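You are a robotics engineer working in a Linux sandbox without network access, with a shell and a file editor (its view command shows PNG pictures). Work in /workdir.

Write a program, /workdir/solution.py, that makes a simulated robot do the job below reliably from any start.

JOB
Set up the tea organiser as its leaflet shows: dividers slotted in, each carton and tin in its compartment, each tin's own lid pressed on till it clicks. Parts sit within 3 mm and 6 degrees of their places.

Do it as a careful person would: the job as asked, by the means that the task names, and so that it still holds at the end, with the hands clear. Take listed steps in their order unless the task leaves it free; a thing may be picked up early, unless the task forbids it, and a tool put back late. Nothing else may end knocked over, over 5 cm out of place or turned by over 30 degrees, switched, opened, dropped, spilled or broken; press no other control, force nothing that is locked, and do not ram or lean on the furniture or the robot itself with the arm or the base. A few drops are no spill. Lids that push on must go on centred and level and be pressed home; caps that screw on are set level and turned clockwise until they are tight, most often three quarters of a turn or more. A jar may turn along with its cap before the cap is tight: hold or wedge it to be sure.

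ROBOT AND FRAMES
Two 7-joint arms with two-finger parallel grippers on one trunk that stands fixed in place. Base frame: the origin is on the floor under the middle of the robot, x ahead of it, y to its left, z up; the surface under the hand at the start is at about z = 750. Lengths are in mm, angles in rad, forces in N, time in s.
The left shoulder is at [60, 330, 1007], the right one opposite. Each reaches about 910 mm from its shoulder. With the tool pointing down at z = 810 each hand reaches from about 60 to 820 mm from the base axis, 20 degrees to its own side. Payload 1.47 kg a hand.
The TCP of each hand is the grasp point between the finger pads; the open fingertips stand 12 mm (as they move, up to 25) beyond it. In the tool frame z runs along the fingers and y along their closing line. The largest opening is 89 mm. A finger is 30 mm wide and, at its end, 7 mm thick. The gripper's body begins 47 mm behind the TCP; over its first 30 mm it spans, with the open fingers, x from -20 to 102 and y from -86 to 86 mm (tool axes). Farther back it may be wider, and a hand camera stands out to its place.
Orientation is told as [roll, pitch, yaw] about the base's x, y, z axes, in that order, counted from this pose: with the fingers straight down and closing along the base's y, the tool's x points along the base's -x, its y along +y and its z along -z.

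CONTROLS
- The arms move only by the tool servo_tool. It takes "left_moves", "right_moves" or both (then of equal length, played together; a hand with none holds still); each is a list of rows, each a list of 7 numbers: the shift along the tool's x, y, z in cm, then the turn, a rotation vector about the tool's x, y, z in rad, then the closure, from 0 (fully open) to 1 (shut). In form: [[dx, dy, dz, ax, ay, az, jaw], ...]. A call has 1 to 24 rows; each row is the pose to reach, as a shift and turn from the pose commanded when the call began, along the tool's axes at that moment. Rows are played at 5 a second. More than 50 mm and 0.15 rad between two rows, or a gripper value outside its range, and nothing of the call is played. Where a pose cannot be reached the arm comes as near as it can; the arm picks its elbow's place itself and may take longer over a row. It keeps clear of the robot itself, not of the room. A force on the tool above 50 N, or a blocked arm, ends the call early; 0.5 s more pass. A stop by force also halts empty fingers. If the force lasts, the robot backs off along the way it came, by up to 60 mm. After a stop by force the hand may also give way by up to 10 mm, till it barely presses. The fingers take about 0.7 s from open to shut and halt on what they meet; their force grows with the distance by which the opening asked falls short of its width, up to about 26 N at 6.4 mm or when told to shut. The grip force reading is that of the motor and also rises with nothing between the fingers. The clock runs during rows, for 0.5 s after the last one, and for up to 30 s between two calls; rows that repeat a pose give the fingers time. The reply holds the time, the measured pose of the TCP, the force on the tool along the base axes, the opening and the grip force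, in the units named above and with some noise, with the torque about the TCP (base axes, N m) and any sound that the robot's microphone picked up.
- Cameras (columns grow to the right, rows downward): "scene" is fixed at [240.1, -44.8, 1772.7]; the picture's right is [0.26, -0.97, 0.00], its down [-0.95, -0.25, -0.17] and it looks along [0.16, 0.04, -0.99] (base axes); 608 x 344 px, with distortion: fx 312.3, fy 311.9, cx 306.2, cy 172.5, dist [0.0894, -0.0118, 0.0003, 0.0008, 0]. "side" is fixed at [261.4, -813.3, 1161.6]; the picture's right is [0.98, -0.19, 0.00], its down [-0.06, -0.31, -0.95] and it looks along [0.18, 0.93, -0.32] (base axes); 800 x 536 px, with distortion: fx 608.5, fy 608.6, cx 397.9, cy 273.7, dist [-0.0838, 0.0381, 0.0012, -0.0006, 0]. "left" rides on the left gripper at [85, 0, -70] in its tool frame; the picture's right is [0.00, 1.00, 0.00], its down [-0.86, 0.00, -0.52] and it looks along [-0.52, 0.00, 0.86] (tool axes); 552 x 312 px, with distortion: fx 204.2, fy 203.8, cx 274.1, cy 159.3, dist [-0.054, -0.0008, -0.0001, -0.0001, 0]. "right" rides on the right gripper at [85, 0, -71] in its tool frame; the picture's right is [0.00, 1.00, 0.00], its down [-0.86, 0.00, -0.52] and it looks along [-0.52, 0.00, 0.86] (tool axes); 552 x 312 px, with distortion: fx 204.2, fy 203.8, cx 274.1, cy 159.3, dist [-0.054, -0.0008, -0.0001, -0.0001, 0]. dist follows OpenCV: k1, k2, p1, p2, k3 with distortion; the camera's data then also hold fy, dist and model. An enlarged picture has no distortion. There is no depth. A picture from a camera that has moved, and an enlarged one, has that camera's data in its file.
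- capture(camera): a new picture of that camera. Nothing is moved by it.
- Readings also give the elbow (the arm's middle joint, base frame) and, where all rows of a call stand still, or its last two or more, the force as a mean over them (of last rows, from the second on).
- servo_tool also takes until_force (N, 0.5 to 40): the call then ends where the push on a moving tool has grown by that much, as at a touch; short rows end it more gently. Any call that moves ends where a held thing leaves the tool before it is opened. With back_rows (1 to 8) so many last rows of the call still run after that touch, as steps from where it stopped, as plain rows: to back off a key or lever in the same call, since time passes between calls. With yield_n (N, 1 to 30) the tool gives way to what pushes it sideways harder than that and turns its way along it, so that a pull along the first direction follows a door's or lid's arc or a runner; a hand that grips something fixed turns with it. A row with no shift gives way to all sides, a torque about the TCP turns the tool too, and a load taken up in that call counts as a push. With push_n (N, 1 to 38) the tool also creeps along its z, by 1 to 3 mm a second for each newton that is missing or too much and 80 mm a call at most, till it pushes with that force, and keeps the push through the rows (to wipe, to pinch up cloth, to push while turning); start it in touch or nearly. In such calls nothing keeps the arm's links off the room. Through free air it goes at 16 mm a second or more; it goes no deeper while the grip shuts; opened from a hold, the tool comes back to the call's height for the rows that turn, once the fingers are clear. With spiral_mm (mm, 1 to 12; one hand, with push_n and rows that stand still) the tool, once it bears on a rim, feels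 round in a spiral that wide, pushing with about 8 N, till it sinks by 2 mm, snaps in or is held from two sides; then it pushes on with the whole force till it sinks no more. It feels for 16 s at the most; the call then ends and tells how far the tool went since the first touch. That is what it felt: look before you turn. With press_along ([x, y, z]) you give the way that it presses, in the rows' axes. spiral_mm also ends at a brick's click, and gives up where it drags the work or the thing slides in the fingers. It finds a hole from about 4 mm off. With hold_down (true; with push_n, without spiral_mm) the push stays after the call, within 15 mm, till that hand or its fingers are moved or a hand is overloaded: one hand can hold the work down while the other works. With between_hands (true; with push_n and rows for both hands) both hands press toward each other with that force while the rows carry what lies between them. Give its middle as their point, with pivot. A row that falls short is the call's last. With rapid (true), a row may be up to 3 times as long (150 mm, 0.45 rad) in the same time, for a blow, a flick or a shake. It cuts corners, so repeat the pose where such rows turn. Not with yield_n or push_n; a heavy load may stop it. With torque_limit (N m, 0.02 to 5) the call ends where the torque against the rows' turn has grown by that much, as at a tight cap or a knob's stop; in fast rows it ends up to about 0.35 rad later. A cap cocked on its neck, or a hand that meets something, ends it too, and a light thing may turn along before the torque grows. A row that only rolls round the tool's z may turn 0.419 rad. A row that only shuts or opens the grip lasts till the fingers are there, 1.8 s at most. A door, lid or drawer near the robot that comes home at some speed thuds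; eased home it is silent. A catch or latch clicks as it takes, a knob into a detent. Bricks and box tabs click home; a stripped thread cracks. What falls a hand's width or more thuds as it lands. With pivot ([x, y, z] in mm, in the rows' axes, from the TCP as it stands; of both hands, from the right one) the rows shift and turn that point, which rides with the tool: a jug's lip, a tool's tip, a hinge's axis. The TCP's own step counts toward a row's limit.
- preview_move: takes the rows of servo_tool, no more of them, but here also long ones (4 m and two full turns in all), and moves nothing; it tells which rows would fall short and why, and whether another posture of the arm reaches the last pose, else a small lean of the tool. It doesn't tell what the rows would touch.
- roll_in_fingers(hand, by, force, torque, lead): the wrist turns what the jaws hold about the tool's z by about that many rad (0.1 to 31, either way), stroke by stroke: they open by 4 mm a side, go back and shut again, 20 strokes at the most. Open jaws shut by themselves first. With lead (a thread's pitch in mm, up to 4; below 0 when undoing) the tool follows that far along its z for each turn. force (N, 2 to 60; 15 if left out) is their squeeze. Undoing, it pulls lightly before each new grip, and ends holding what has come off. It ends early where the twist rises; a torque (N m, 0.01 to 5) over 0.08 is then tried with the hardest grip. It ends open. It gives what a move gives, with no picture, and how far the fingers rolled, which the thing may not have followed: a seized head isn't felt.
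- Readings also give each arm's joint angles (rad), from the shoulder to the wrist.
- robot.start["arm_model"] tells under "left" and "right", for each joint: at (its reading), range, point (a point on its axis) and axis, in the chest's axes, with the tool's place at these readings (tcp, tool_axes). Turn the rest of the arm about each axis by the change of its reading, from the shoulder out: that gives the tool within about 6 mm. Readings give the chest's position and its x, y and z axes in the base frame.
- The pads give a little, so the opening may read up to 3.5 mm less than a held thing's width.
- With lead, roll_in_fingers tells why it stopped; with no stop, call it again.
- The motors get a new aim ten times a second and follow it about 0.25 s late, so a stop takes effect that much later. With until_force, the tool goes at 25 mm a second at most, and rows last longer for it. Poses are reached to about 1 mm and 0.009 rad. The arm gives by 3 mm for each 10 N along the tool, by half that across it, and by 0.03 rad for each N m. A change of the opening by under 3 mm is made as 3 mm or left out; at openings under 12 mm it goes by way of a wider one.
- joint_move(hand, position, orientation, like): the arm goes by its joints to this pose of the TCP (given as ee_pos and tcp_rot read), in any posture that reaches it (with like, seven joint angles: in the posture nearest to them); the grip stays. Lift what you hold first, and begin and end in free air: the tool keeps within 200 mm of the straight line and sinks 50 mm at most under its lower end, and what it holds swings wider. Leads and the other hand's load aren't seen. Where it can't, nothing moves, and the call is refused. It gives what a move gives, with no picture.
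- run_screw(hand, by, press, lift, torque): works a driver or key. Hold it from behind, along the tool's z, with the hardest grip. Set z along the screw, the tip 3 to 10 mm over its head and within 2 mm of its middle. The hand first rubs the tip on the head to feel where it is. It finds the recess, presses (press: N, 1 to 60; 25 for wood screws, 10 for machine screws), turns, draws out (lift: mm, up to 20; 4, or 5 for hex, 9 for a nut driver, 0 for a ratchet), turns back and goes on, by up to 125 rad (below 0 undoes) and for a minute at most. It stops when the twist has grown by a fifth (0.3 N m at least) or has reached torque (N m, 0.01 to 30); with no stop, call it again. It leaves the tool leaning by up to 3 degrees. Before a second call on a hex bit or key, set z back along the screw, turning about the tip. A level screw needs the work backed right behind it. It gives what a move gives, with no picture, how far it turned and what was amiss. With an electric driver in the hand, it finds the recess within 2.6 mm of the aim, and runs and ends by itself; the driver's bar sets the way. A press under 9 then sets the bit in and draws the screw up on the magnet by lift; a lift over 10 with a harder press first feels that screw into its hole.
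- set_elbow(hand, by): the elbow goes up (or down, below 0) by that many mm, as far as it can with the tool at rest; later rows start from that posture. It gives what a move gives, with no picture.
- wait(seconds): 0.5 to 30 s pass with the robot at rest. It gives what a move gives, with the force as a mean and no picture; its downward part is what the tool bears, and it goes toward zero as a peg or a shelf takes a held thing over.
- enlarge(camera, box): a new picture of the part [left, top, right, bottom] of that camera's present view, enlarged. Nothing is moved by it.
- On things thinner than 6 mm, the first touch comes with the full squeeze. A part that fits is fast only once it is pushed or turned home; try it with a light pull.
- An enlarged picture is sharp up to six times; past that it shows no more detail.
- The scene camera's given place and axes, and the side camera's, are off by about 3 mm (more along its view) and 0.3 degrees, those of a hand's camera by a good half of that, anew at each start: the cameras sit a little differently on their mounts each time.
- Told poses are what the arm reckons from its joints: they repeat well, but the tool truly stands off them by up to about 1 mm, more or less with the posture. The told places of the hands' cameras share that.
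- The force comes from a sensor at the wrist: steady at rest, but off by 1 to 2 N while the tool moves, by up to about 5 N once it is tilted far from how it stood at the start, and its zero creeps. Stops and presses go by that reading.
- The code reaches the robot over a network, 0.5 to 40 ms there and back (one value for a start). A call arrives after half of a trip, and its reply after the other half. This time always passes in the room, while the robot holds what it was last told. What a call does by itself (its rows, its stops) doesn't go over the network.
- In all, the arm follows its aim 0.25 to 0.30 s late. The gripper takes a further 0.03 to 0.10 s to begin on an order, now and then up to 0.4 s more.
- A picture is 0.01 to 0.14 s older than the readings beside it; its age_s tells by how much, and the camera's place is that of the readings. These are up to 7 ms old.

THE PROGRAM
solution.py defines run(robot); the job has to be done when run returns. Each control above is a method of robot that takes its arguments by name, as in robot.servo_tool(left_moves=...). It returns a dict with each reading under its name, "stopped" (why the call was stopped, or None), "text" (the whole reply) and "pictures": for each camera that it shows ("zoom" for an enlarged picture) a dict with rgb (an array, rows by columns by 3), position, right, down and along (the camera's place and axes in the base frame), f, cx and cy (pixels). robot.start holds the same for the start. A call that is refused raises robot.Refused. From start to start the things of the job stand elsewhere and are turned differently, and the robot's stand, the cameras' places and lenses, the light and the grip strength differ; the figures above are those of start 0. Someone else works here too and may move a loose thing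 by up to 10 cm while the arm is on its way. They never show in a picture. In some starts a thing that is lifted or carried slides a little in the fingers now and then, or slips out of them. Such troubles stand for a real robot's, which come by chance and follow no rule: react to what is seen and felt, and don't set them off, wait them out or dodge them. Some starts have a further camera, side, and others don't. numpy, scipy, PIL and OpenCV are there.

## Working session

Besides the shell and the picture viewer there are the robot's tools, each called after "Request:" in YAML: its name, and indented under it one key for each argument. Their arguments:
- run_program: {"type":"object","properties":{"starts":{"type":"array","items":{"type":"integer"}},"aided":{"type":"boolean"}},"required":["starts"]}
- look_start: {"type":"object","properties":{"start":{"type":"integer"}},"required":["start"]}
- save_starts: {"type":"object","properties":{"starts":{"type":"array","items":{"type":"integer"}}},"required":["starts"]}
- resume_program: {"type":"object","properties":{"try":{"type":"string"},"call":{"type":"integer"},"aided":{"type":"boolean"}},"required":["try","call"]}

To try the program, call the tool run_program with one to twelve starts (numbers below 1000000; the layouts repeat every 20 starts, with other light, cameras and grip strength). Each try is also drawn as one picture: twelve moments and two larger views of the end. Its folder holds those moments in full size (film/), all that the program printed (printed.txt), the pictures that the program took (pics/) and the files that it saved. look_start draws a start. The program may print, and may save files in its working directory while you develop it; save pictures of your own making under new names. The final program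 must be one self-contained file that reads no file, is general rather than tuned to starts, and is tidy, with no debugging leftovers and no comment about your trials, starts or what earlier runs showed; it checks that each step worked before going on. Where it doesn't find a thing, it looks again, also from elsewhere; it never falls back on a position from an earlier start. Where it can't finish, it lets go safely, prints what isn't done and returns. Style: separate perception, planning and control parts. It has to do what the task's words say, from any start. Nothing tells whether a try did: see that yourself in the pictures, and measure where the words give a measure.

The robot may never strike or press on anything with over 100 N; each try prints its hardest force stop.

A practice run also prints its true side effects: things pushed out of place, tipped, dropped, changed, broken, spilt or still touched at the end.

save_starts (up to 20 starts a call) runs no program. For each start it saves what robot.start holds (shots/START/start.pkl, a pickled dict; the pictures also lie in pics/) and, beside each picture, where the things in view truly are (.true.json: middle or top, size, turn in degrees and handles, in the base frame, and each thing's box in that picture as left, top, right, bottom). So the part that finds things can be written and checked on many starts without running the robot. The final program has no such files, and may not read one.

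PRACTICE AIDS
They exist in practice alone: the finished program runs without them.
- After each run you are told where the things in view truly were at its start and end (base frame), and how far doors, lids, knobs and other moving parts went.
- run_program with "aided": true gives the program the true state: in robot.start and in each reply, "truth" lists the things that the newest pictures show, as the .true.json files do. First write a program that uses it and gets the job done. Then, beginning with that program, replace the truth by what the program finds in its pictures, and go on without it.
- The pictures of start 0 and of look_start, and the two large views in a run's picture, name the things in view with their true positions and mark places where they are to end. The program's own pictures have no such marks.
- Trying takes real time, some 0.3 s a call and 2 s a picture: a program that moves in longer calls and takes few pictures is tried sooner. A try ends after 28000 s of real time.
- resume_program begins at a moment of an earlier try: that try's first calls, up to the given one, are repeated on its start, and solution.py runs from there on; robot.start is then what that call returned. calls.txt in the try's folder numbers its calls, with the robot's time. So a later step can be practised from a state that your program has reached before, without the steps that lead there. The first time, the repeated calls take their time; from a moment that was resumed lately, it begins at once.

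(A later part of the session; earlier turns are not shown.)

```bash
cd /workdir && cat src/d_planning.py
```

```text
from c_perception import *
# ======================================================================================
# Planning
# ======================================================================================

TRANSIT = TABLE + 133.0       # a height above everything on the table
HIGH = TRANSIT + 66.0         # the height of an empty hand's TCP when it travels by the joints
GRIP_DEPTH = {'divider': 18.0, 'carton': 24.0, 'tin': 16.5, 'closed tin': 16.5, 'lid': 8.6}
APPROACH_GAP, RELEASE_GAP = 5.0, 2.3      # between each finger and the part
MAX_TILT = 0.88               # of the tool, where it works near the table
MEETING = np.array([450.0, 0.0, 1030.0])  # where one hand passes a part to the other


class Arm:
    """What an arm can reach with its elbow up and its tool pointing about down."""
    SPIN_LIMIT = 2.75
    HAND = hand_points(62.0)

    def __init__(self, side):
        self.side, self.shoulder = side, np.array([60.0, 330.0 * side, 1007.0])
        self.columns = self.shoulder[:2] * [(1, 1), (1, -1)]      # on which the two arms stand
        self.rest = np.array([340.0, 470.0 * side, 1060.0])

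    def bearing(self, point):
        return np.arctan2(*(point - self.shoulder)[1::-1])

    def spin(self, pose):
        """The angle of the last joint."""
        return wrap(self.side * (pose.yaw - self.bearing(pose.p)) - np.pi)

    def pose_at(self, point, spin):
        point = np.array(point, float)
        spin = np.clip(spin, -self.SPIN_LIMIT, self.SPIN_LIMIT)
        return tool_pose(*point, self.bearing(point) + self.side * (spin + np.pi))

    def nearest_pose(self, point, yaw):
        return self.pose_at(point, self.spin(tool_pose(*point, yaw)))

    def lookout(self, point, spin):
        """A pose from which the camera looks down at the point on a slant, as far as the arm reaches."""
        offset = (self.pose_at(point, spin) @ (50, 0, 0) - self.shoulder)[:2]
        offset = unit(offset) * np.clip(np.linalg.norm(offset), 260, 640)
        return self.pose_at((*(self.shoulder[:2] + offset), HIGH + 20), spin)

    def wrist(self, pose):
        """The wrist's place, counted from the shoulder."""
        return pose @ (0, 0, -247.0) - 76.0 * turn(UP * self.bearing(pose.p))[:, 0] - self.shoulder

    def stretch(self, pose):
        return np.linalg.norm(self.wrist(pose))

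    def reaches(self, pose, height):
        """Whether the tool can come down to the pose from the height."""
        return (abs(self.spin(pose)) < self.SPIN_LIMIT
                and all(140 < self.stretch(end) < 628 for end in (pose, pose.at_height(height)))
                and np.linalg.norm((pose @ self.HAND)[:, None, :2] - self.columns, axis=2).min() > 105)

    def posture(self, pose):
        """Joint angles for about that pose.  The elbow stands a little outward: with the upper arm
        upright the shoulder is singular, and passing there would wind its first joint to the end."""
        upper, fore, outward = 298.0, 351.0, 0.4
        stretch = np.clip(self.stretch(pose), fore - upper + 1, upper + fore - 1)
        forward = (np.arccos(unit(self.wrist(pose))[2]) - 0.17
                   - np.arccos((upper ** 2 + stretch ** 2 - fore ** 2) / (2 * upper * stretch)))
        heading, swing = -self.side * self.bearing(pose.p), np.arctan2(outward, forward)
        shoulder = heading - swing, np.hypot(outward, forward), swing
        if shoulder[0] < -2.6:
            shoulder = heading, forward, 0.0
        return [float(angle) for angle in (*shoulder, 1.9, -0.3, 1.2, self.spin(pose))]

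    def route(self, start, goal, least_height):
        """Poses from over the start to over the goal, each at least at its least_height(pose).
        The wrist turns the way that it can."""
        ends = [np.r_[pose.p, self.spin(pose), tool_pose(*pose.p, pose.yaw).twist_to(pose)]
                for pose in (start, goal)]
        change = ends[1] - ends[0]
        count = int(max(np.linalg.norm(change[:2]) / 13, np.linalg.norm(change[3:]) / 0.075)) + 2
        poses = [self.pose_at(state[:3], state[3]).nudged(state[4:]) for state in np.linspace(*ends, count)]
        poses[0], poses[-1] = start, goal
        heights = np.array([least_height(pose) for pose in poses])
        heights[[0, -1]] = np.maximum(heights[[0, -1]], (start.p[2], goal.p[2]))
        apart = abs(np.arange(count)[:, None] - np.arange(count))
        heights = (heights - 24.0 * np.maximum(apart - 1, 0)).max(axis=1)
        return [pose.at_height(height) for pose, height in zip(poses, heights)]


def carrying_height(scene, bulk):
    """A function that tells how high the tool must be in a pose for its bulk to pass over everything."""
    tall = scene.clutter[scene.clutter[:, 2] > TABLE + 35] * (1, 1, 0) + UP * (TRANSIT - 20)
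    parts, clutter = Relief(scene.obstacles(), 15.0), Relief(tall, 25.0)

    def least_height(pose):
        points = pose @ bulk
        under = np.maximum(parts.at(points), clutter.at(points)).clip(min=TABLE + RIM)
        return pose.p[2] + (under + 20 - points[:, 2]).max()

    return least_height


def clearance(tool, opening, obstacles):
    """The least distance between the hand and the obstacles as it comes along its axis to the pose."""
    low, high = hand_boxes(opening).transpose(1, 0, 2)
    low[:, 2] = -np.inf
    local = tool.inverse() @ obstacles
    near = local[((local > low.min(axis=0) - 15) & (local < high.max(axis=0) + 15)).all(axis=1)][:, None]
    gaps = np.maximum(low - near, near - high)
    distances = np.linalg.norm(np.maximum(gaps, 0), axis=2) + np.minimum(gaps.max(axis=2), 0)
    return distances.min(initial=15.0)


def ground_clearance(tool, opening):
    corners = np.array([list(product(*box.T)) for box in hand_boxes(opening)])
    return (tool @ corners)[..., 2].min() - TABLE


@dataclass
class Plan:
    arm: Arm
    grip: Pose                # the tool in the part's frame
    width: float              # of the part between the fingers
    gap: float                # between each finger and the part, as the hand comes at it
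    seat: Pose = None         # where the part is to go, in its home's frame

    @property
    def opening(self):
        return self.width + 2 * self.gap


def gap_for(room):
    """The gap that lets the fingers pass midway between the part and what stands next to it."""
    return np.clip((RELEASE_GAP + room) / 2, RELEASE_GAP, APPROACH_GAP)


def failures_near(tool, failed):
    """How many of the tool poses that have failed are like this one."""
    return sum(abs(tool.twist_to(pose) * [1, 1, 1, 40, 40, 40]).max() < 12 for pose in failed)


# ---- Moving an upright part to its place -------------------------------------------------

def grip_on(part, yaw, lean):
    """The tool's pose in the part's frame.  A divider is held with one end under the camera.
    Leaning fingers take a lid near their lower corners, which alone reach down its low wall."""
    length, width, height = part.shape.size
    along = {'divider': length / 2 - 87.5, 'lid': 8.0 * np.sign(lean)}.get(part.kind, 0.0)
    depth = GRIP_DEPTH[part.kind] - 15.7 * abs(np.sin(lean)) * (part.kind == 'lid')
    tips = tool_pose(0, 0, height - depth, yaw).nudged([along, 0, 0, 0, lean, 0])
    return tips.backed(fingertip(width))


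def plan_move(scene, part, arms, failed):
    """The arm and grip that take the part to its place with the most room; None if there is none."""
    width = part.shape.size[1]
    count = round(2 * np.pi / (part.shape.symmetry or np.pi / 24))
    yaws = np.arange(count) * 2 * np.pi / count
    turns = [0] if part.label_read else range(count)
    around_pick, around_place = scene.obstacles(part), scene.obstacles(part, part.home)
    best_merit, best, best_room = -np.inf, None, 0.0
    for lean in (0.0, 0.12, -0.12, 0.22, -0.22, 0.32, -0.32):
        grips = [grip_on(part, yaw, lean) for yaw in yaws]
        height = TRANSIT + grips[0].p[2]
        picks = [part.pose @ grip for grip in grips]
        drops = [part.home.pose @ part.place @ grip for grip in grips]
        pick_room = [clearance(pose, width + 2 * RELEASE_GAP, around_pick) for pose in picks]
        drop_room = [clearance(pose, width + 2 * RELEASE_GAP, around_place) for pose in drops]
        for arm in arms:
            drop_spins = {j: arm.spin(pose) for j, pose in enumerate(drops) if arm.reaches(pose, height)}
            for i in (i for i, pose in enumerate(picks) if pick_room[i] > 0 and arm.reaches(pose, height)):
                effort = 8 * abs(lean) + 0.003 * arm.stretch(picks[i]) + 3 * failures_near(picks[i], failed)
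                for k in (k for k in turns if (i + k) % count in drop_spins):
                    j = (i + k) % count
                    room = min(pick_room[i], drop_room[j])
                    merit = (min(room, 4.0) + 0.2 * min(pick_room[i], 12.0) + 0.3 * min(drop_room[j], 6.0)
                             - effort - 0.1 * abs(drop_spins[j] - arm.spin(picks[i])))
                    if merit > best_merit:
                        seat = part.place @ Pose.level(0, 0, 0, yaws[k])
                        best_merit, best_room = merit, room
                        best = Plan(arm, grips[i], width, gap_for(pick_room[i]), seat)
        if best_room > 0.5:
            break
    return best


# ---- Standing up a part that has fallen --------------------------------------------------

def any_grips(shape, direction, spread):
    """All grips that come within the spread (rad) of the direction, in the part's frame.
    Each is told as its firmness, the tool's pose and the width between the fingers."""
    skin = shape.skin(2.0)[0] - shape.middle
    closings = np.eye(3) if shape.symmetry else [UP, *circle(1, 0, 24)[:12]]
    for closing, angle in product(closings, np.arange(24) * np.pi / 12):
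        approach = turn(closing * angle) @ (UP if closing[2] < 0.5 else np.eye(3)[1])
        across, width = np.cross(closing, approach), 2 * (skin @ closing).max()
        if width > 80 or approach @ direction < np.cos(spread):
            continue
        face = skin[skin @ closing > width / 2 - 0.15] @ np.column_stack([across, approach])
        for offset, depth, side in product((0, -20, 20, -40, 40), (31, 22, 15, 8.5, 5.5, 2.7), (1, -1)):
            under = face[abs(face[:, 0] - offset) < 11]
            if len(under) > 3 and depth > min(np.ptp(under[:, 1]), 5):
                tip = under[:, 1].min() + depth
                lever = np.linalg.norm(under[under[:, 1] < tip].mean(axis=0))
                tips = Pose(shape.middle + offset * across + tip * approach,
                            np.column_stack([side * across, side * closing, approach]))
                yield np.log(min(depth, 15)) * 2 - lever / 20, tips.backed(fingertip(width)), width


def stands_up(grip, width):
    """Whether a hand with that grip can stand the part upright on the table."""
    return -grip.R[2, 2] > np.cos(MAX_TILT) and ground_clearance(grip.shifted(UP * TABLE), width) > 0.5


def rescue_grips(part, failed):
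    """The grips that a part allows as it lies, each with its merit and width.  The best come first:
    those that can stand it up."""
    options, own = [], part.pose @ part.shape.points
    for firmness, grip, width in any_grips(part.shape, -part.pose.R[2], MAX_TILT):
        tool = part.pose @ grip
        lays_down = part.kind == 'carton' and grip.R[2, 2] < 0.75
        gain = (9 - 2 * grip.tilt) * stands_up(grip, width) + 6 * lays_down - 3 * (width > 60)
        options.append((firmness + gain - 3 * tool.tilt - 3 * failures_near(tool, failed), grip, width))
    for merit, grip, width in sorted(options, key=lambda option: -option[0]):
        tool = part.pose @ grip
        if ground_clearance(tool, width) > 0.5 and clearance(tool, width + 2 * RELEASE_GAP + 6, own) > 0.5:
            yield merit, grip, width


def easiest_arm(arms, *poses):
    """The arm that comes down to the poses with most ease; None if neither can."""
    able = [arm for arm in arms if all(arm.reaches(pose, HIGH) for pose in poses)]
    return min(able, key=lambda arm: abs(arm.stretch(poses[0]) - 420) + 40 * abs(arm.spin(poses[0])),
               default=None)


def plan_rescue(scene, part, arms, failed):
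    """The best grip on a part however it lies that the things around leave room for, or None."""
    obstacles = scene.obstacles(part)
    best_merit, best = -np.inf, None
    for merit, grip, width in rescue_grips(part, failed):
        if merit + 4.0 < best_merit:
            break
        arm = easiest_arm(arms, part.pose @ grip)
        room = clearance(part.pose @ grip, width + 2 * RELEASE_GAP, obstacles)
        if arm and room > -0.5 and merit + min(room, 4.0) > best_merit:
            best_merit, best = merit + min(room, 4.0), Plan(arm, grip, width, gap_for(room))
    return best


def free_shifts(scene, part, directions, limit):
    """Shifts in the directions, the shortest first, by which a part can slide without meeting anything."""
    points, clutter = part.pose @ part.shape.points, Relief(scene.clutter, 5.0)
    solids = scene.solids(part, *scene.riders(part))
    least_gap = min(1.0, *(solid.distance(points).min() for solid in solids)) - 1.5

    def free(moved):
        return (scene.table.distance(moved.mean(axis=0)) < -15 and (clutter.at(moved) <= TABLE).all()
                and all(solid.distance(moved).min() > least_gap for solid in solids))

    for distance in np.arange(5, limit, 5.0):
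        directions = [direction for direction in directions if free(points + distance * direction)]
        yield from (distance * direction for direction in directions)


def way_out(scene, part, arms):
    """The shortest shift that brings a part to where there is room to grip it, or None."""
    obstacles = scene.obstacles(part)
    heights = Relief(obstacles, 0.0)
    tools = [(part.pose @ grip, part.pose @ grip @ hand_points(width + 2), width + 2 * RELEASE_GAP)
             for _, grip, width in islice(rescue_grips(part, []), 16)]
    for shift in free_shifts(scene, part, circle(1, 0, 120), 170):
        for tool, hand, opening in tools:
            if ((heights.at(hand + shift) < hand[:, 2]).all() and easiest_arm(arms, tool.shifted(shift))
                    and clearance(tool.shifted(shift), opening, obstacles) > 1.0):
                return shift
    return None


def way_aside(scene, part, limit):
    """The longest shift of the stand away from a part that lies next to it, or None."""
    points = part.pose @ part.shape.points
    if part.holder or min(solid.distance(points).min() for solid in scene.stand.solids()) > 20:
        return None
    across = scene.stand.pose.R[:, 1]
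    away = across * np.sign(across @ (scene.stand.pose.p - points.mean(axis=0)))
    return max(free_shifts(scene, scene.stand, [away], limit), key=np.linalg.norm, default=None)


def plan_drag(scene, part, shift, arms):
    """The arm and the pose in which its shut fingers can bear on a part and shift it so, or None."""
    riders, points = scene.riders(part), part.pose @ part.shape.skin(2.0)[0]
    pile = np.vstack([points, *(rider.pose @ rider.shape.points for rider in riders)])
    middle, obstacles = part.pose @ part.shape.middle, scene.obstacles(part, *riders)
    for offset in sorted(grid(*[np.arange(-18, 19, 6.0)] * 2).reshape(-1, 2), key=np.linalg.norm):
        options = []
        for yaw in np.arange(24) * np.pi / 12:
            tips = tool_pose(*(middle[:2] + offset), TABLE, yaw)
            under = points[(abs(tips.inverse() @ points)[:, :2] < (16, 7)).all(axis=1)]
            start = tips.at_height(under[:, 2].max(initial=TABLE) + fingertip(0))
            path = [start.shifted(share * shift) for share in (0, 0.5, 1)]
            if len(under) and (arm := easiest_arm(arms, *path)) and clearance(start, 0, pile) > -0.5:
                options.append((min(clearance(pose, 0, obstacles) for pose in path), arm, start))
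        room, *plan = max(options, key=lambda option: option[0], default=[0.0])
        if room > 1.0:
            return plan
    return None


def plan_handover(shape, giver, taker):
    """How the taker (an arm) gets a grip from above on what the giver's plan holds: the taker's plan,
    and the poses in which the part could be offered.  The tools lean toward each other."""
    bulk = giver.grip @ np.vstack([hand_points(giver.width), hand_points(giver.width + 2 * APPROACH_GAP)])
    options = []
    for firmness, grip, width in any_grips(shape, -UP, 0.1):
        if stands_up(grip, width):
            plan = Plan(taker, grip, width, 2 * APPROACH_GAP)
            cameras_together = grip.R[:, 0] @ giver.grip.R[:, 0]
            room = min(clearance(grip, plan.opening, bulk), 8.0)
            options.append((firmness + room + 0.3 * cameras_together, plan))
    plan = max(options, key=lambda option: option[0])[1]
    giving, taking = giver.grip.R[:, 2], plan.grip.R[:, 2]
    in_part = axes_from(taking - giving, taking + giving + 0.01 * giver.grip.R[:, 0])
    opposed = giving @ taking < -0.8
    poses = []
    for roll in np.arange(-5.9, 6) * np.pi / 6 if opposed else (0.0, -0.4, 0.4):
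        axes = turn([0, roll, 0]) @ axes_from(np.array([0, giver.arm.side, 0]), -UP) @ in_part.T
        poses.append(Pose(MEETING - axes @ shape.middle, axes))
    if opposed:
        poses.sort(key=lambda pose: -(pose @ giver.grip).R[2, 0] - (pose @ plan.grip).R[2, 0])
    return plan, poses


def stance(shape, plan):
    """How the plan's grip can put a part on the table: upright if it can, else lying as low as it can."""
    if stands_up(plan.grip, plan.width):
        return Pose(UP * TABLE)
    _, closing, approach = plan.grip.R.T
    sides = circle(1, 0, 4 if shape.symmetry else 24)
    ups = [up for up in (-UP, *sides) if -approach @ up > np.cos(MAX_TILT)]
    up = min(ups or [-approach], key=lambda up: np.ptp(shape.points @ up) + approach @ up)
    axes = axes_from(UP, np.eye(3)[1]) @ axes_from(up, closing).T
    return Pose(UP * (TABLE - (shape.points @ up).min()) - (axes @ shape.middle) * (1, 1, 0), axes)


def plan_set_down(scene, part, plan, start):
    """The tool's pose that puts the held part on a free spot of the table near the start, or None.
    A carton that has to lie is laid so that a slanted grip can get at its top."""
    rest, obstacles = stance(part.shape, plan), scene.obstacles()
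    grips = [rest @ plan.grip]
    if part.kind == 'carton' and abs(rest.R[2, 2]) < 0.5:
        slanted = [rest @ grip_on(part, k * np.pi / 2, np.pi / 4) for k in range(4)]
        grips.append(min(slanted, key=lambda tool: tool.R[2, 2]))
    spots = grid(*(np.arange(low, high, 12.0) for low, high in WORK_AREA.T), [0.0]).reshape(-1, 3)
    spots = spots[abs(np.linalg.norm((spots - plan.arm.shoulder)[:, :2], axis=1) - 440) < 170]
    outline = rest @ part.shape.skin(12.0)[0]
    options = []
    for margin in (30.0, 15.0):
        relief = Relief(obstacles, margin)
        for turned in (Pose.level(0, 0, 0, k * np.pi / 6) for k in range(12)):
            prints = spots[:, None] + turned @ outline
            free = (relief.at(prints) <= TABLE).all(axis=1)
            free[free] = (scene.table.distance(prints[free]) < -margin).all(axis=1)
            effort = 40 * abs(wrap((turned @ grips[0]).yaw - start.yaw)) - 8 * margin
            options += [(effort + np.linalg.norm((spot - start.p)[:2]), turned.shifted(spot))
                        for spot in spots[free]]
    for _, place in sorted(options, key=lambda option: option[0]):
        tools = [place @ grip for grip in grips]
        if all(plan.arm.reaches(tool, HIGH) for tool in tools) and all(
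                clearance(tool, plan.width + 2 * APPROACH_GAP, obstacles) > 10 for tool in tools):
            return tools[0]
    return None
```

```bash
cd /workdir && cat src/e_control.py && cat src/b_models.py
```

```text
from d_planning import *
# ======================================================================================
# Control
# ======================================================================================

ROWS_PER_SECOND, MAX_ROWS = 5, 24
ROW_UNITS = np.array([0.1, 0.1, 0.1, 1, 1, 1])            # rows tell shifts in cm
EMPTY_PACE, LOADED_PACE = (210.0, 0.7), (75.0, 0.45)      # mm/s and rad/s


class Setback(Exception):
    """A move did not work as planned."""


class Hand:
    """One arm with its gripper and camera."""

    def __init__(self, robot, name):
        self.robot, self.name = robot, name
        self.arm = Arm(1 if name == 'left' else -1)
        self.clicked = False                       # whether a click was heard while it moved
        self.read(robot.start)
        self.zero = self.wrench
        self.aim = self.pose                       # the commanded pose, which the rows count from
        self.opening = FULL_OPENING
        self.part, self.load = None, None          # the part that it took, and its pose in the tool frame
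        self.least_width = 0.0                     # any less between the fingers, and the part is gone
        self.parked = False
        self.correction = np.zeros(6)
        self.table_tone = None
        self.start_view = View(robot.start['pictures'][name])
        self.mount = self.pose.inverse() @ self.start_view.told

    # ---- Sensing ------------------------------------------------------------------------

    def read(self, reply):
        def value(key):
            return np.array(reply[f'{self.name}_{key}'], float)

        axes = Rotation.from_euler('xyz', value('tcp_rot')).as_matrix() @ POINTING_DOWN
        self.pose, self.width = Pose(value('ee_pos'), axes), float(value('grip_width'))
        self.wrench = np.r_[value('contact_force'), value('moment')]
        self.clicked |= 'snap' in reply.get('text', '')

    def feel(self):
        """The force and the torque on the tool at rest, as a mean, counted from the last tare."""
        readings = []
        for _ in range(3):
            self.read(self.robot.wait(seconds=0.5))
            readings.append(self.wrench)
        self.check_load()
        return np.mean(readings, axis=0) - self.zero

    def tare(self):
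        self.zero = self.zero + self.feel()

    @property
    def holding(self):
        return self.part is not None and self.width > self.least_width

    def check_load(self):
        if self.part and not self.holding:
            raise Setback('it slipped out of the fingers')

    def near(self, pose, tolerance=2.0):
        return np.abs(pose.twist_to(self.pose) * [1, 1, 1, 100, 100, 100]).max() < tolerance

    def bulk(self):
        """Points all through the hand and over what it holds, in the tool frame."""
        points = hand_points(self.width)
        return np.vstack([points, self.load @ self.part.shape.points]) if self.part else points

    def look(self, points=None, at_load=False):
        """A picture from the hand's camera; with points, enlarged around them."""
        if points is None:
            picture = self.robot.capture(camera=self.name)['pictures'][self.name]
        else:
            box = frame_around(self.start_view, self.start_view.project(points, self.pose @ self.mount))
            picture = self.robot.enlarge(camera=self.name, box=box)['pictures']['zoom']
        boxes = hand_boxes(self.width, camera=False, fingers=not (at_load and self.part.kind == 'divider'))
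        blockers = [Solid.box(*box).placed(self.pose, 1.0) for box in boxes]
        if self.part and not at_load:
            blockers += [solid.placed(self.pose @ self.load, 0.7) for solid in self.part.shape.solids]
        return View(picture, self.pose @ self.mount, self.correction, blockers, self.table_tone)

    # ---- Moving through free air --------------------------------------------------------

    def follow(self, poses, speed=None, **options):
        """Goes straight from pose to pose, as far as it reaches.  Returns whether a force stopped it."""
        pace = LOADED_PACE if self.part else EMPTY_PACE
        waypoints, last = [], self.aim
        for pose in poses:
            twist = last.twist_to(pose)
            seconds = max(np.linalg.norm(twist[:3]) / (speed or pace[0]), np.linalg.norm(twist[3:]) / pace[1])
            count = int(seconds * ROWS_PER_SECOND) + 1
            waypoints += [last.nudged(twist * k / count) for k in range(1, count + 1)]
            last = pose
        closure = float(np.clip(1 - self.opening / FULL_OPENING, 0, 1))
        self.parked = False
        while waypoints:
            batch, waypoints = waypoints[:MAX_ROWS], waypoints[MAX_ROWS:]
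            rows = [[*map(float, self.aim.twist_to(pose) * ROW_UNITS), closure] for pose in batch]
            try:
                reply = self.robot.servo_tool(**{f'{self.name}_moves': rows}, **options)
            except self.robot.Refused as refusal:
                raise Setback(f'the {self.name} arm refused a move') from refusal
            self.read(reply)
            short = reply['stopped'] or 'out of reach' in reply['text']
            self.aim = self.pose if short else batch[-1]
            if 'left the tool' in (reply['stopped'] or ''):
                self.least_width = np.inf
            self.check_load()
            if short:
                return bool(reply['stopped'])
        return False

    def move(self, *poses):
        if self.follow([*poses, poses[-1]]):
            raise Setback(f'the {self.name} arm met something')

    def rise(self, height):
        if self.aim.p[2] < height - 1:
            self.move(self.aim.at_height(height))

    def swing_to(self, pose):
        """Goes to the pose by the joints.  Returns whether there was a way."""
        angles = Rotation.from_matrix(pose.R @ POINTING_DOWN).as_euler('xyz')
        try:
            self.read(self.robot.joint_move(hand=self.name, position=pose.p.tolist(),
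                                            orientation=angles.tolist(), like=self.arm.posture(pose)))
        except self.robot.Refused:
            return False
        self.aim, self.parked = pose if self.near(pose) else self.pose, False
        self.check_load()
        return True

    def safe_height(self, pose):
        """The height from which the hand may go by the joints, when it is turned like the pose."""
        return HIGH + max(0.0, -(self.bulk() @ pose.R[2]).min() - 26)

    def travel(self, goal):
        """Goes over everything on the table to the pose, or to a safe height above it."""
        self.rise(self.safe_height(self.aim))
        goal = goal.at_height(max(goal.p[2], self.safe_height(goal)))
        if not self.swing_to(goal):
            self.move(*self.arm.route(self.aim, goal, self.safe_height))

    def carry(self, goal, scene):
        """Takes the load to above the pose, no higher than what stands under its way calls for."""
        route = self.arm.route(self.aim, goal, carrying_height(scene, self.bulk()))
        self.move(route[0], *route)
        if not self.near(route[-1]):
            self.travel(route[-1])
            self.move(route[-1])
        if not self.near(route[-1], 10.0):
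            raise Setback(f'the {self.name} hand does not get there')

    def park(self):
        if not self.parked:
            self.travel(self.arm.pose_at(self.arm.rest, self.arm.spin(self.aim)))
        self.parked = True

    def steer(self, misfit, tolerance, lever=60.0):
        """Corrects the pose till misfit(), a twist, leaves all within lever of the TCP within tolerance.
        The arm ignores small steps, so each correction backs off first in what is to change."""
        tries = np.zeros(2)
        while True:
            error = misfit()
            turned = (abs(error[3:]) - (0.012, 0.012, 0)).max()
            off = np.array([abs(error[:3] * (1, 1, 0.3)).max(), lever * turned])
            needed = off >= tolerance * (1 + tries / 12)
            if not needed.any():
                return
            if tries.max() >= 10:
                raise Setback(f'the {self.name} hand does not come to its aim')
            gains = needed * np.where(off > 1.0, 1.0, np.maximum(1 / (tries + 1.5), 0.35))
            tries += needed
            goal = self.aim.nudged(error * np.repeat(gains, 3))
            self.move(goal.nudged(np.array([0, 0, -5.0 * needed[0], 0, 0, 0.04 * needed[1]])), goal)

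    # ---- Moving into touch --------------------------------------------------------------

    def lower(self, height, speed=None, force=4.0):
        """Goes straight down to the height, or till it touches.  Returns whether it touched."""
        return self.follow([self.aim.at_height(height)], speed, until_force=force)

    def sink(self, height):
        """Goes slowly down to about the height, past light touches that give way.
        Where the load binds, the tool turns about the load's middle the way that the torque drives it."""
        self.tare()
        pivot = Pose(self.load @ self.part.shape.middle)
        for _ in range(8):
            before = self.pose.p[2]
            self.lower(height - 2.0, 7)
            if self.pose.p[2] < height + 2.0:
                return
            torque = self.feel()[3:] @ self.pose.R[:, 1]
            if abs(torque) > 0.07:
                self.move(self.aim @ pivot @ Pose(R=turn([0, 0.02 * np.sign(torque), 0])) @ pivot.inverse())
            elif self.pose.p[2] > before - 0.7:
                return

    def lift_free(self):
        """Lifts the load a little, and sets it back if more comes up with it.  Returns whether it is free."""
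        start = self.aim
        self.move(start.shifted(8 * UP))
        free = self.feel()[2] > -1.5
        if not free:
            self.move(start)
        return free

    def push(self, force):
        """Presses down with the force and lets up again.  Under load the arm springs away from its
        shoulder, which would drag the work along, so it aims toward the shoulder by as much."""
        outward = turn(UP * self.arm.bearing(self.aim.p))[:, 0]
        self.follow([self.aim.shifted(-30 * (UP + 0.3 * outward))], 12, until_force=force)

    def drag(self, height, shift):
        """Bears lightly on what the shut fingers meet at about the height, and draws it along."""
        self.set_opening(0)
        if not self.lower(height + 8):
            self.lower(height - 6, 8, 3.0)
        if abs(self.pose.p[2] - height) < 5:
            bearing = self.aim.shifted(-4 * UP)
            self.follow([bearing, *[bearing.shifted(shift)] * 2], 30)

    # ---- Gripping -----------------------------------------------------------------------

    def set_opening(self, opening):
        self.opening = float(np.clip(opening, 0, FULL_OPENING))
        self.follow([self.aim] * 2)

    def grasp(self, part, pose, plan):
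        """Comes along the tool's axis at the part, which is at the pose, and closes on it."""
        goal, start = pose @ plan.grip, self.aim
        self.steer(lambda: self.pose.twist_to(goal) * (1, 1, 0, 1, 1, 1), 0.6)
        left = self.pose.twist_to(goal)[2]
        touched = self.follow([self.aim.backed(-left)], until_force=4.0)
        if self.pose.twist_to(goal)[2] > 3.0:
            self.move(start)
            raise Setback('the fingers did not get to it')
        if touched:
            self.move(self.aim.backed(0.8))
        load = self.pose.inverse() @ pose
        self.set_opening(0)
        if not -3.5 < self.width - plan.width < 2.5 or self.width < 1.0:
            self.set_opening(plan.opening)
            self.move(start)
            raise Setback('the fingers did not close on it')
        self.part, self.load, self.least_width = part, load, self.width / 2

    def release(self, width, gap=RELEASE_GAP):
        """Opens the fingers by the gap beyond the width.  Returns where the part then should be."""
        pose = self.pose @ self.load
        self.part, self.load = None, None
        self.set_opening(max(width + 2 * gap, 14))
        return pose
from a_geometry import *
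# ======================================================================================
# Models: the kit, the leaflet's plan and the hand
# ======================================================================================

TABLE = 750.0
FLOOR, RIM = 6.0, 42.0        # heights of the organiser's floor and rim
PITCH = 65.0                  # from one compartment to the next
STAND_FLOOR, STAND_PITCH = 4.0, 35.0
DIVIDER_TOP = 4.82            # how wide a divider's top looks, between its rounded edges
NOTCH = 7.0                   # how wide a divider's notch looks
LID_SEAT = 59.0               # height of a lid's lower edge on its tin
LEAFLET_SLOPE = 2.0           # the leaflet's board leans back at least so far: rise over run
LABEL_SPAN = 1.16             # a tin's label reaches so far to either side of the tin's front


@dataclass(eq=False)
class Shape:
    """A part's form.  Its origin is the middle of its underside, z is up, -y is its front."""
    kind: str
    size: tuple
    solids: list
    edges: np.ndarray
    symmetry: float           # the least turn that leaves the form as it was; 0 if it is round
    barrel: tuple = None      # radius, bottom and top of a tin's round wall
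    marks: np.ndarray = None  # rows of two points and a normal: unlike spots that tell up from down
    top_run: float = None     # of a divider: from one end to where its top breaks off past the middle

    @property
    def middle(self):
        return UP * self.size[2] / 2

    def outline(self, eye):
        """The edges that a picture taken from the eye (in the part's frame) can show."""
        if self.barrel is None:
            return self.edges
        radius, bottom, top = self.barrel
        spread = np.arccos(radius / max(np.hypot(*eye[:2]), radius))
        sides = []
        for angle in np.arctan2(eye[1], eye[0]) + np.array([-spread, spread]):
            x, y = radius * np.cos(angle), radius * np.sin(angle)
            sides.append(line_edge((x, y, bottom), (x, y, top), 3.0))
        return np.vstack([self.edges, *sides])

    @cached_property
    def points(self):
        """Points all over the part: on its edges, its tops and its outer walls."""
        spans = (np.linspace(-size / 2, size / 2, int(size / 5) + 2) for size in self.size[:2])
        spots, hull = grid(*spans, [0.0]).reshape(-1, 3), self.skin(6.0)[0]
        points = [self.edges[:, :3]]
        for solid in self.solids:
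            top = spots + UP * solid.offsets[solid.normals[:, 2].argmax()]
            points += [top[solid.distance(top) < 0.1], hull[solid.distance(hull) < 1.5]]
        return np.vstack(points)

    def skin(self, spacing):
        """Points all over the part's hull, and their normals scaled by the area that each stands for."""
        size = np.array(self.size)
        counts = np.maximum(np.round(size / spacing), 1)
        points, normals = [], []
        for axis, side in product(range(3), (-1, 1)):
            spans = [(np.arange(count) + 0.5) / count - 0.5 for count in counts]
            spans[axis] = [side / 2]
            face = grid(*spans).reshape(-1, 3) * size
            points.append(face)
            area = size.prod() / size[axis] / len(face)
            normals.append(np.tile(side * area * np.eye(3)[axis], (len(face), 1)))
        points, normals = np.vstack(points), np.vstack(normals)
        if not self.symmetry:
            outward = unit(points[:, :2])
            points[:, :2] = outward * abs(points[:, :2]).max(axis=1, keepdims=True)
            normals[:, :2] = outward * abs(normals[:, :2]).max(axis=1, keepdims=True)
        return points + self.middle, normals

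    def corners(self, margin=0.0):
        length, width, height = self.size
        return np.vstack([rectangle(length / 2 + margin, width / 2 + margin, z) for z in (0, height)])


def marks_around(first, second, normal, count):
    """Marks given for the part's front, repeated at count places around it."""
    rows = np.stack(np.broadcast_arrays(first, second, normal), axis=-2).reshape(-1, 3, 3)
    return np.vstack([rows @ turn(UP * 2 * np.pi * k / count).T for k in range(count)])


def organiser_shape():
    outer, inner, half_groove, depth = np.array([103, 70.5]), np.array([95, 62.5]), 3.1, 3.7
    solids = [Solid.box((*-outer, 0), (*outer, FLOOR))]
    edges = [box_edges(*outer, RIM)]
    for quarter in range(4):
        wall = Pose.level(0, 0, 0, quarter * np.pi / 2)
        face, half = np.roll(inner, quarter)
        solids.append(Solid.box((face, -half - 8, 0), (face + 8, half + 8, RIM)).placed(wall))
        grooves = [-PITCH / 2, PITCH / 2] if quarter % 2 else [0.0]
        stops = [-half, *(g + side * half_groove for g in grooves for side in (-1, 1)), half]
        lines = [((face, a, RIM), (face, b, RIM)) for a, b in zip(stops[::2], stops[1::2])]
        for y in stops[1:-1]:
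            lines += [((face, y, RIM), (face + depth, y, RIM)), ((face, y, 18), (face, y, RIM))]
        edges += [line_edge(wall @ a, wall @ b) for a, b in lines]
    return Shape('organiser', (*2 * outer, RIM), solids, np.vstack(edges), np.pi)


def block_shape(kind, length, width, height):
    solid = Solid.box((-length / 2, -width / 2, 0), (length / 2, width / 2, height))
    edges = box_edges(length / 2, width / 2, height, 4.0)
    return Shape(kind, (length, width, height), [solid], edges, np.pi / (2 if length == width else 1))


def stand_shape():
    shape = block_shape('stand', 160.0, 96.0, 15.0)
    stops = [-48.0, *(k * STAND_PITCH + side * 3.3 for k in (-1, 0, 1) for side in (-1, 1)), 48.0]
    shape.solids = [Solid.box((-80, -48, 0), (80, 48, STAND_FLOOR)),
                    *(Solid.box((-80, a, 0), (80, b, 15)) for a, b in zip(stops[::2], stops[1::2]))]
    return shape


def carton_shape(height):
    """The lettering near a carton's top tells its top from its bottom."""
    shape = block_shape('carton', 52.0, 52.0, height)
    letters = grid(np.arange(-20, 19, 1.5), [-26], np.array([0.81, 0.83, 0.85]) * height)
    shape.marks = marks_around(letters, letters + (1.8, 0, 0), (0, -1, 0), 4)
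    return shape


def squeezed(shape, direction, width):
    """A carton as it is between fingers that close along the direction."""
    size = list(shape.size)
    size[int(np.argmax(np.abs(direction)))] = width
    return block_shape(shape.kind, *size)


def divider_shape(length, notches, notch_heights, top_run):
    shape = block_shape('divider', length, 5.0, 36.0)
    shape.top_run = top_run
    ends = [line_edge((x, -1.8, 36), (x, 1.8, 36), 0.7) for x in (-length / 2, length / 2)]
    shape.edges = np.vstack([shape.edges, *ends])
    gaps = grid(notches, [-2.5], notch_heights)
    shape.marks = marks_around(gaps, gaps + (8, 0, 0), (0, -1, 0), 2)
    return shape


def tin_shape():
    solids = [Solid.cylinder(26.0, 0, 58.5), Solid.cylinder(24.8, 58.5, 65.0)]
    rings = ((26.0, 0), (26.0, 58.5), (24.85, 64.9), (23.9, 66.0), (22.3, 66.0))
    edges = np.vstack([circle_edge(*ring) for ring in rings])
    return Shape('tin', (52.0, 52.0, 66.0), solids, edges, 0.0, (26.0, 0, 58.5))


def lid_shape():
    edges = np.vstack([circle_edge(*ring) for ring in ((27.0, 0.3), (26.25, 9.4), (24.9, 11.2))])
    hollow = marks_around((0, -24.5, 3), (0, -15, 9.5), (0, 0.5, -0.85), 24)
    return Shape('lid', (55.0, 55.0, 11.0), [Solid.cylinder(26.2, 0, 9.6)], edges, 0.0, None, hollow)


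def closed_tin_shape():
    tin, lid, seat = tin_shape(), lid_shape(), Pose(UP * LID_SEAT)
    solids = [tin.solids[0], lid.solids[0].placed(seat)]
    edges = np.vstack([circle_edge(26.0, 0), lid.edges + np.r_[seat.p, 0, 0, 0]])
    return Shape('closed tin', (55.0, 55.0, 70.0), solids, edges, 0.0, tin.barrel)


@dataclass(eq=False)
class Part:
    name: str
    shape: Shape
    colour: str
    home: 'Part' = None       # the part that the leaflet puts it in or on
    place: Pose = None        # where, in that part's frame
    holder: 'Part' = None     # the part that it now sits in or on, if any
    pose: Pose = None         # where it was last seen, in the base frame; None while it is held
    doubted: bool = False     # whether it has to be looked for
    label_read: bool = False  # of a tin: whether its pose tells where its label faces
    hemmed_in: bool = False   # whether its neighbours leave no room to set it straight

    @property
    def kind(self):
        return self.shape.kind

    @property
    def label_unknown(self):
        return self.shape.barrel is not None and not self.label_read

    @property
    def upright(self):
        return self.pose.R[2, 2] > np.cos(0.07)

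    def at_home(self, shift, angle):
        """Whether it is upright and within the shift and the angle of its place."""
        twist = (self.home.pose @ self.place).twist_to(self.pose)
        turned = wrap(twist[5], self.shape.symmetry) if self.shape.symmetry else twist[5] * self.label_read
        return self.upright and np.linalg.norm(twist[:3]) < shift and abs(turned) < angle

    @property
    def done(self):
        if self.kind == 'lid':
            return self.home.kind == 'closed tin'
        limits = (2.7, 0.09) if self.hemmed_in else (2.0, 0.07)
        return not (self.doubted or self.label_unknown) and self.holder is self.home and self.at_home(*limits)

    def solids(self, margin=0.0):
        return [solid.placed(self.pose, margin) for solid in self.shape.solids]


def leaflet_steps(organiser):
    """The leaflet's steps, each a list of parts.  The tins' row is the one by the name plate."""
    def cell(column, row, yaw=0.0):
        return Pose.level(column * PITCH, row * PITCH / 2, FLOOR, yaw)

    long_shape = divider_shape(196.0, [-PITCH / 2, PITCH / 2], [24, 27, 30, 33], (196 + PITCH - NOTCH) / 2)
    short_shape = divider_shape(131.0, [0], [3, 6, 9, 12], 131.0)
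    long = [Part('long divider', long_shape, 'pine', organiser, cell(0, 0))]
    short = [Part(f'{name} short divider', short_shape, 'pine', organiser, cell(column, 0, np.pi / 2))
             for name, column in (('left', -0.5), ('right', 0.5))]
    fillings = ('sweetener', 'yellow', 68.0, 1), ('sugar', 'white', 88.0, -1), ('stirrer', 'black', 112.0, 0)
    cartons = [Part(f'{name} carton', carton_shape(height), colour, organiser, cell(column, 1))
               for name, colour, height, column in fillings]
    tins = [Part(f'{colour} tin', tin_shape(), colour, organiser, cell(column, -1))
            for colour, column in (('green', 0), ('red', -1), ('blue', 1))]
    lids = [Part(f'{tin.colour} lid', lid_shape(), tin.colour, tin, Pose(UP * LID_SEAT)) for tin in tins]
    return [long, short, cartons, tins, lids]


FULL_OPENING = 89.0
POINTING_DOWN = np.diag([-1.0, 1.0, -1.0])


def tool_pose(x, y, z, yaw):
    """The tool pointing down.  At yaw 0 its camera is on the robot's side."""
    return Pose((x, y, z), turn(UP * yaw) @ POINTING_DOWN)


def fingertip(opening):
    """How far the fingertips stand beyond the TCP: the fingers swing on 55 mm links."""
    return np.sqrt(55.0 ** 2 - (opening / 2 - 9.0) ** 2) - 29.5


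def hand_boxes(opening, camera=True, fingers=True):
    """The hand's bulk as boxes (low and high corner) in the tool frame."""
    pad, tip = opening / 2, fingertip(opening)
    boxes = [((-21, -52, -83), (28, 52, -47)), ((-56, -52, -200), (38, 52, -82))]
    if camera:
        boxes += [((73, -16, -100), (111, 16, -65)), ((38, -8, -135), (75, 8, -85))]
    finger = [((-15.7, pad, tip - 40), (15.7, pad + 7, tip)),
              ((-8, pad, tip - 40), (8, pad + 13.5, tip - 9.5)),
              ((-14, pad - 4, -50), (14, pad + 17.5, tip - 39))]
    finger += [((-8, 0, -82), (8, pad + 25.5 + 8 * k, tip - 44 - 7.5 * k)) for k in range(4)]
    for (x0, y0, z0), (x1, y1, z1) in finger * fingers:
        boxes += [((x0, y0, z0), (x1, y1, z1)), ((x0, -y1, z0), (x1, -y0, z1))]
    return np.array(boxes, float)


def hand_points(opening):
    """Points all through the hand, in the tool frame."""
    blocks = [grid(*(np.linspace(low, high, int((high - low) / 9) + 2) for low, high in box.T))
              for box in hand_boxes(opening)]
    return np.vstack([block.reshape(-1, 3) for block in blocks])
```

```bash
cd /workdir && cat tools/probe_truth.py; cat tools/x_adjust.py tools/x_adjust2.py; sed -n '/def close/,/^    def /p' src/c_perception.py; tail -40 runs/065_start131/calls.txt | head -5; wc -l runs/065_start131/calls.txt; grep -n "class Scene" src/c_perception.py
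```

```text
import numpy as np
def run(robot):
    T=robot.capture(camera='scene')['truth']
    o=[t for t in T if t['name']=='tea organiser'][0];a=np.radians(o['yaw']);R=np.array([[np.cos(a),np.sin(a)],[-np.sin(a),np.cos(a)]])
    print('org',o['centre'],o['yaw'])
    for t in T:
        if 'tin' in t['name']: print(t['name'],(R@(np.array(t['centre'])-o['centre'])[:2]).round(1),t['centre'][2],t['yaw'],t['tilt'])
# practice harness: lets go of each carton and tin 3 mm off at its first placing, and shifts none else
OFFSET=set()
_put=Job.put
def _pt(s,hand,*a):
    h=_put(s,hand,*a);part=hand.part
    if part.kind in('carton','tin') and part.name not in OFFSET:
        OFFSET.add(part.name);ang=len(OFFSET)*2.1
        hand.move(hand.aim.shifted(UP*3),hand.aim.shifted(np.array([2.4*np.cos(ang),2.4*np.sin(ang),3])));hand.lower(hand.aim.p[2]-8,6,3.0)
    return h
Job.put=_pt
_pl=Job.press_lid
def _p(s,hand,lid):
    _pl(s,hand,lid)
    if lid.done: hand.push(8);hand.follow([hand.aim.shifted(np.array([0,0,-2.]))]);hand.follow([hand.aim.shifted(np.array([3.5,0,0]))],5)
Job.press_lid=_p
# practice harness: drags each tin 3.5 mm off after its lid has clicked
_pl=Job.press_lid
def _p(s,hand,lid):
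    _pl(s,hand,lid)
    a=CTX['n']*1.0
    if lid.done: hand.push(8);hand.follow([hand.aim.shifted(np.array([0,0,-2.]))]);hand.follow([hand.aim.shifted(4*np.array([np.cos(a),np.sin(a),0]))],5)
Job.press_lid=_p
    def close(lid):
        """Once a lid has clicked, it is but a piece of its tin."""
        lid.home.shape = closed_tin_shape()
        lid.pose, lid.holder, lid.doubted = None, None, False

    def sight(self, part, views):
498 824.5 s servo_tool
499 825.5 s servo_tool
500 827.2 s servo_tool
501 830.1 s servo_tool
502 831.6 s servo_tool
537 runs/065_start131/calls.txt
711:class Scene:
```

```bash
cd /workdir && sed -n '/^class Scene/,$p' src/c_perception.py
```

```text
class Scene:
    """What is known of the table: the kit's parts, and the tops of whatever else stands about."""

    def __init__(self):
        self.organiser = Part('organiser', organiser_shape(), 'walnut')
        self.stand = Part('stand', stand_shape(), 'black')
        self.steps = leaflet_steps(self.organiser)
        self.parts = [self.organiser, self.stand, *(part for step in self.steps for part in step)]
        self.table = None         # the space over the table top, as a solid
        self.clutter = np.zeros((0, 3))

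    def of_kind(self, *kinds):
        return [part for kind in kinds for part in self.parts if part.kind == kind]

    def known(self, *without):
        return [part for part in self.parts if part.pose and part not in without]

    def riders(self, part):
        return [other for other in self.parts if other.holder is part]

    def solids(self, *without):
        return [solid for part in self.known(*without) for solid in part.solids(-0.25)]

    def obstacles(self, *without):
        return np.vstack([self.clutter, *(part.pose @ part.shape.points for part in self.known(*without))])

    def move(self, part, pose):
        """Gives the part a new pose, and so all that rests in it."""
        for rider in self.riders(part):
            self.move(rider, pose @ (part.pose.inverse() @ rider.pose))
        part.pose = pose

    @staticmethod
    def close(lid):
        """Once a lid has clicked, it is but a piece of its tin."""
        lid.home.shape = closed_tin_shape()
        lid.pose, lid.holder, lid.doubted = None, None, False

    def sight(self, part, views):
        """Looks for an upright part close to where it should be.  Returns whether it is there.
        Shade and glare may hide a colour; on the bare table a whole outline is proof enough."""
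        solids = self.solids(part)
        fit = locate(part.shape, part.pose, views, solids, 8.0, 16 / part.shape.size[0])
        coloured = part.kind not in ('lid', 'carton') or colour_share(part, fit.pose, views, solids) > 0.2
        outlined = part.holder is None and fit.support > 0.9
        if fit.support < 0.55 or fit.count < 20 or not (coloured or outlined):
            return False
        if part.kind != 'divider' or part.holder is not part.home:      # else its grooves tell its place
            self.move(part, fit.pose.levelled(part.pose.p[2]))
        return True

    def find(self, part, views, area=WORK_AREA):
        """Searches the area for a part that stands on the table."""
        fit = search(part, views, area, self.solids(part, *self.riders(part)), self.table)
        if fit is None or fit.support < 0.5:
            return False
        yaw = fit.pose.yaw
        if part.pose and part.shape.symmetry:
            yaw = part.pose.yaw + wrap(yaw - part.pose.yaw, part.shape.symmetry)
        self.move(part, Pose.level(*fit.pose.p[:2], TABLE, yaw))
        return True

    def follow(self, part, views, area):
        """Finds a part that stands on the table, at its last place or else in the area.
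        The stand is always searched for, as its slots would also fit it to a place a little way off."""
        return (part is not self.stand and self.sight(part, views)) or self.find(part, views, area)

    def refind(self, part, views, area, least_support=0.52):
        """Finds a part that may have been moved, alone or with its holder, or that may have fallen."""
        if part.home is None:
            return self.follow(part, views, area)
        base = part.holder and (part.holder.holder or part.holder)
        if base and self.refind(base, views, area) and self.sight(part, views):
            return True
        self.sight(self.organiser, views)
        seat = part.home.pose @ part.place
        fit = search_any_way(part, views, area, self, [part.pose, seat])
        if fit is None or fit.support < least_support:
            return False
        part.pose, part.holder, part.label_read = fit.pose, None, False
        if part.at_home(2.5 if part.kind in ('divider', 'lid') else 7.0, 0.2):
            part.pose = seat if part.kind == 'divider' else fit.pose.levelled(seat.p[2])
            part.holder = part.home
        return True

    def recheck(self, parts, views, area):
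        """Brings up to date those of the parts that stand on the table in the area."""
        for part in parts:
            inside = ((area[0] < part.pose.p[:2]) & (part.pose.p[:2] < area[1])).all()
            if inside and part.holder is None and part.upright:
                self.follow(part, views, area)

    def find_dividers(self, views):
        """Tells which of the stand's three slots holds the long divider."""
        long, *short = self.of_kind('divider')
        slots = [self.stand.pose @ Pose((0, k * STAND_PITCH, STAND_FLOOR)) for k in (-1, 0, 1)]
        slots.sort(key=lambda slot: np.linalg.norm(slot.p - self.organiser.pose.p))
        supports = [refine(long.shape, slot, views, self.solids(long, *short)).support for slot in slots]
        slots.insert(0, slots.pop(int(np.argmax(supports))))
        for divider, slot in zip([long, *short], slots):
            divider.pose, divider.holder = slot, self.stand

    def find_front(self, views):
        """Turns the organiser's frame so that its front is the wall with the name plate."""
        poses = [self.organiser.pose @ Pose.level(0, 0, 0, yaw) for yaw in (0, np.pi)]
        contrasts = [plate_contrast(pose, views, self.solids()) for pose in poses]
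        self.organiser.pose = poses[int(np.argmax(contrasts))]
        return max(contrasts) > max(0.12, 2 * min(contrasts))

    def find_table(self, views):
        """Outlines the table top, as far as it lies in the work area."""
        xs, ys = (np.arange(low - 60, high + 60, 5.0) for low, high in WORK_AREA.T)
        masks = [view.mask('table') for view in views]
        share = plan_view(views, masks, [0 * mask for mask in masks], xs, ys, TABLE)
        patches, _ = ndimage.label(ndimage.binary_opening(share > 0.65, iterations=2))
        sizes = np.bincount(patches.ravel())
        sides = ConvexHull(grid(xs, ys)[(patches > 0) & (sizes[patches] > 0.05 * sizes[1:].max())]).equations
        self.table = Solid(sides * (1, 1, 0), -sides[:, 2])

    def map_clutter(self, views):
        """Marks the space over the table through which hardly any view shows the table."""
        cell, layer = 5.0, 13.0
        voxels = grid(*(np.arange(low, high + 60, cell) for low, high in WORK_AREA.T),
                      TABLE + np.arange(0, 105, layer))
        bare, count = np.zeros((2, *voxels.shape[:3]))
        for view in views:
            pixels = view.project(voxels)
            known = view.silhouette([solid for part in self.known() for solid in part.solids(4.0)])
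            telling = view.clear(pixels) & (view.sample(known, pixels) < 0.5)
            bare += telling * view.sample(np.maximum(view.mask('table'), view.mask('mat')), pixels)
            count += telling
        filled = bare < 0.3 * count
        inland = self.table.distance(voxels[:, :, 0]) < -15
        feet = ndimage.binary_opening(filled[:, :, 1] & inland, iterations=2)
        filled &= ndimage.binary_dilation(feet, iterations=2)[..., None]
        filled = with_leaflet(np.maximum.accumulate(filled[..., ::-1], axis=2)[..., ::-1], voxels, feet)
        self.clutter = voxels[filled & ~ndimage.binary_erosion(filled)] + UP * layer / 2
```

```bash
cd /workdir && cat > solution.py <<'E'
import numpy as np
def run(robot):
    s=robot.start
    for h in('left','right'): print(h,s[h+'_ee_pos'],s[h+'_tcp_rot'],s[h+'_grip_width'],s[h+'_contact_force'])
    print(s['text'][-300:])
    T=robot.capture(camera='scene')['truth']
    o=[t for t in T if t['name']=='tea organiser'][0];a=np.radians(o['yaw']);R=np.array([[np.cos(a),np.sin(a)],[-np.sin(a),np.cos(a)]])
    print('org',o['centre'],o['yaw'])
    for t in T:
        if 'tin' in t['name']: print(t['name'],(R@(np.array(t['centre'])-o['centre'])[:2]).round(1),t['centre'][2],t['yaw'],t['tilt'])
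E
```

```text
(no output)
```

Request:
resume_program:
  try: "065_start131"
  call: 512
  aided: true

```text
start 131: the program ran to its end; ended at 842 s after 1 calls; force stops 0; side effects: none; picture: runs/067_start131/film.png
truly, at the start (base frame, mm): tea organiser middle [565.0, 52.0, 771.0], turned -89.0 degrees; long divider middle [438.0, 60.0, 772.0], turned -92.0 degrees; short divider middle [368.0, 63.0, 772.0], turned -92.0 degrees; short divider middle [403.0, 61.0, 772.0], turned -92.0 degrees; red tea tin middle [461.0, -110.0, 783.0], turned -94.0 degrees; green tea tin middle [371.0, -134.0, 783.0], turned -111.0 degrees; blue tea tin middle [558.0, -128.0, 783.0], turned -139.0 degrees; sugar carton middle [471.0, 214.0, 794.0], turned -31.0 degrees; stirrer carton middle [578.0, 225.0, 806.0], turned -144.0 degrees; sweetener carton middle [374.0, 254.0, 784.0], turned 9.0 degrees; red tin lid middle [718.0, -1.0, 755.0], turned -59.0 degrees; green tin lid middle [682.0, -128.0, 755.0], turned -74.0 degrees; blue tin lid middle [709.0, 242.0, 755.0], turned 28.0 degrees; large paper cup middle [393.0, 390.0, 796.0], turned -43.0 degrees; divider stand middle [403.0, 61.0, 757.0], turned -92.0 degrees; medium paper cup middle [553.0, 365.0, 789.0], turned -70.0 degrees
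truly, at the end (base frame, mm): tea organiser middle [565.0, 51.0, 771.0], turned -89.0 degrees; long divider middle [566.0, 51.0, 774.0], turned -89.0 degrees; short divider middle [566.0, 19.0, 774.0], turned 1.0 degrees; short divider middle [565.0, 83.0, 774.0], turned 1.0 degrees; red tea tin middle [532.0, 116.0, 789.0], turned -92.0 degrees; green tea tin middle [535.0, 50.0, 789.0], turned -88.0 degrees; blue tea tin middle [534.0, -15.0, 789.0], turned -89.0 degrees; sugar carton middle [597.0, 116.0, 800.0], turned 1.0 degrees; stirrer carton middle [597.0, 51.0, 812.0], turned -178.0 degrees; sweetener carton middle [598.0, -13.0, 790.0], turned 1.0 degrees; red tin lid middle [533.0, 115.0, 821.0], turned 40.0 degrees; green tin lid middle [535.0, 50.0, 819.0], turned -61.0 degrees; blue tin lid middle [534.0, -15.0, 821.0], turned 0.0 degrees; divider stand middle [403.0, 61.0, 757.0], turned -92.0 degrees; small paper cup middle [660.0, 340.0, 780.0], turned 98.0 degrees; medium paper cup middle [553.0, 365.0, 789.0], turned -70.0 degrees
truly, parts that move: pizza box right front ear turns from 90 (shut) to 0 (open) degrees: -0 at the start, -0 to -0 on the way, -0 at the end
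left [564.3, 101.3, 969.8] [0.0, 0.0, -1.471] 88.8 [0.1, -0.4, 0.1]
right [340.7, -469.9, 1060.1] [0.002, 0.003, -1.855] 88.8 [-0.3, -0.1, -0.7]
1.97 times; it has an f, cx and cy of its own
org [565.0, 51.0, 771.0] -89.0
red tea tin [-65.6 -31.9] 789.0 -92.0 0
green tea tin [  0.5 -30. ] 789.0 -88.0 0
blue tea tin [ 65.4 -32.1] 789.0 -89.0 0
red tin lid [-64.5 -30.9] 821.0 40.0 0
green tin lid [  0.5 -30. ] 819.0 -61.0 0
blue tin lid [ 65.4 -32.1] 821.0 0.0 0
```

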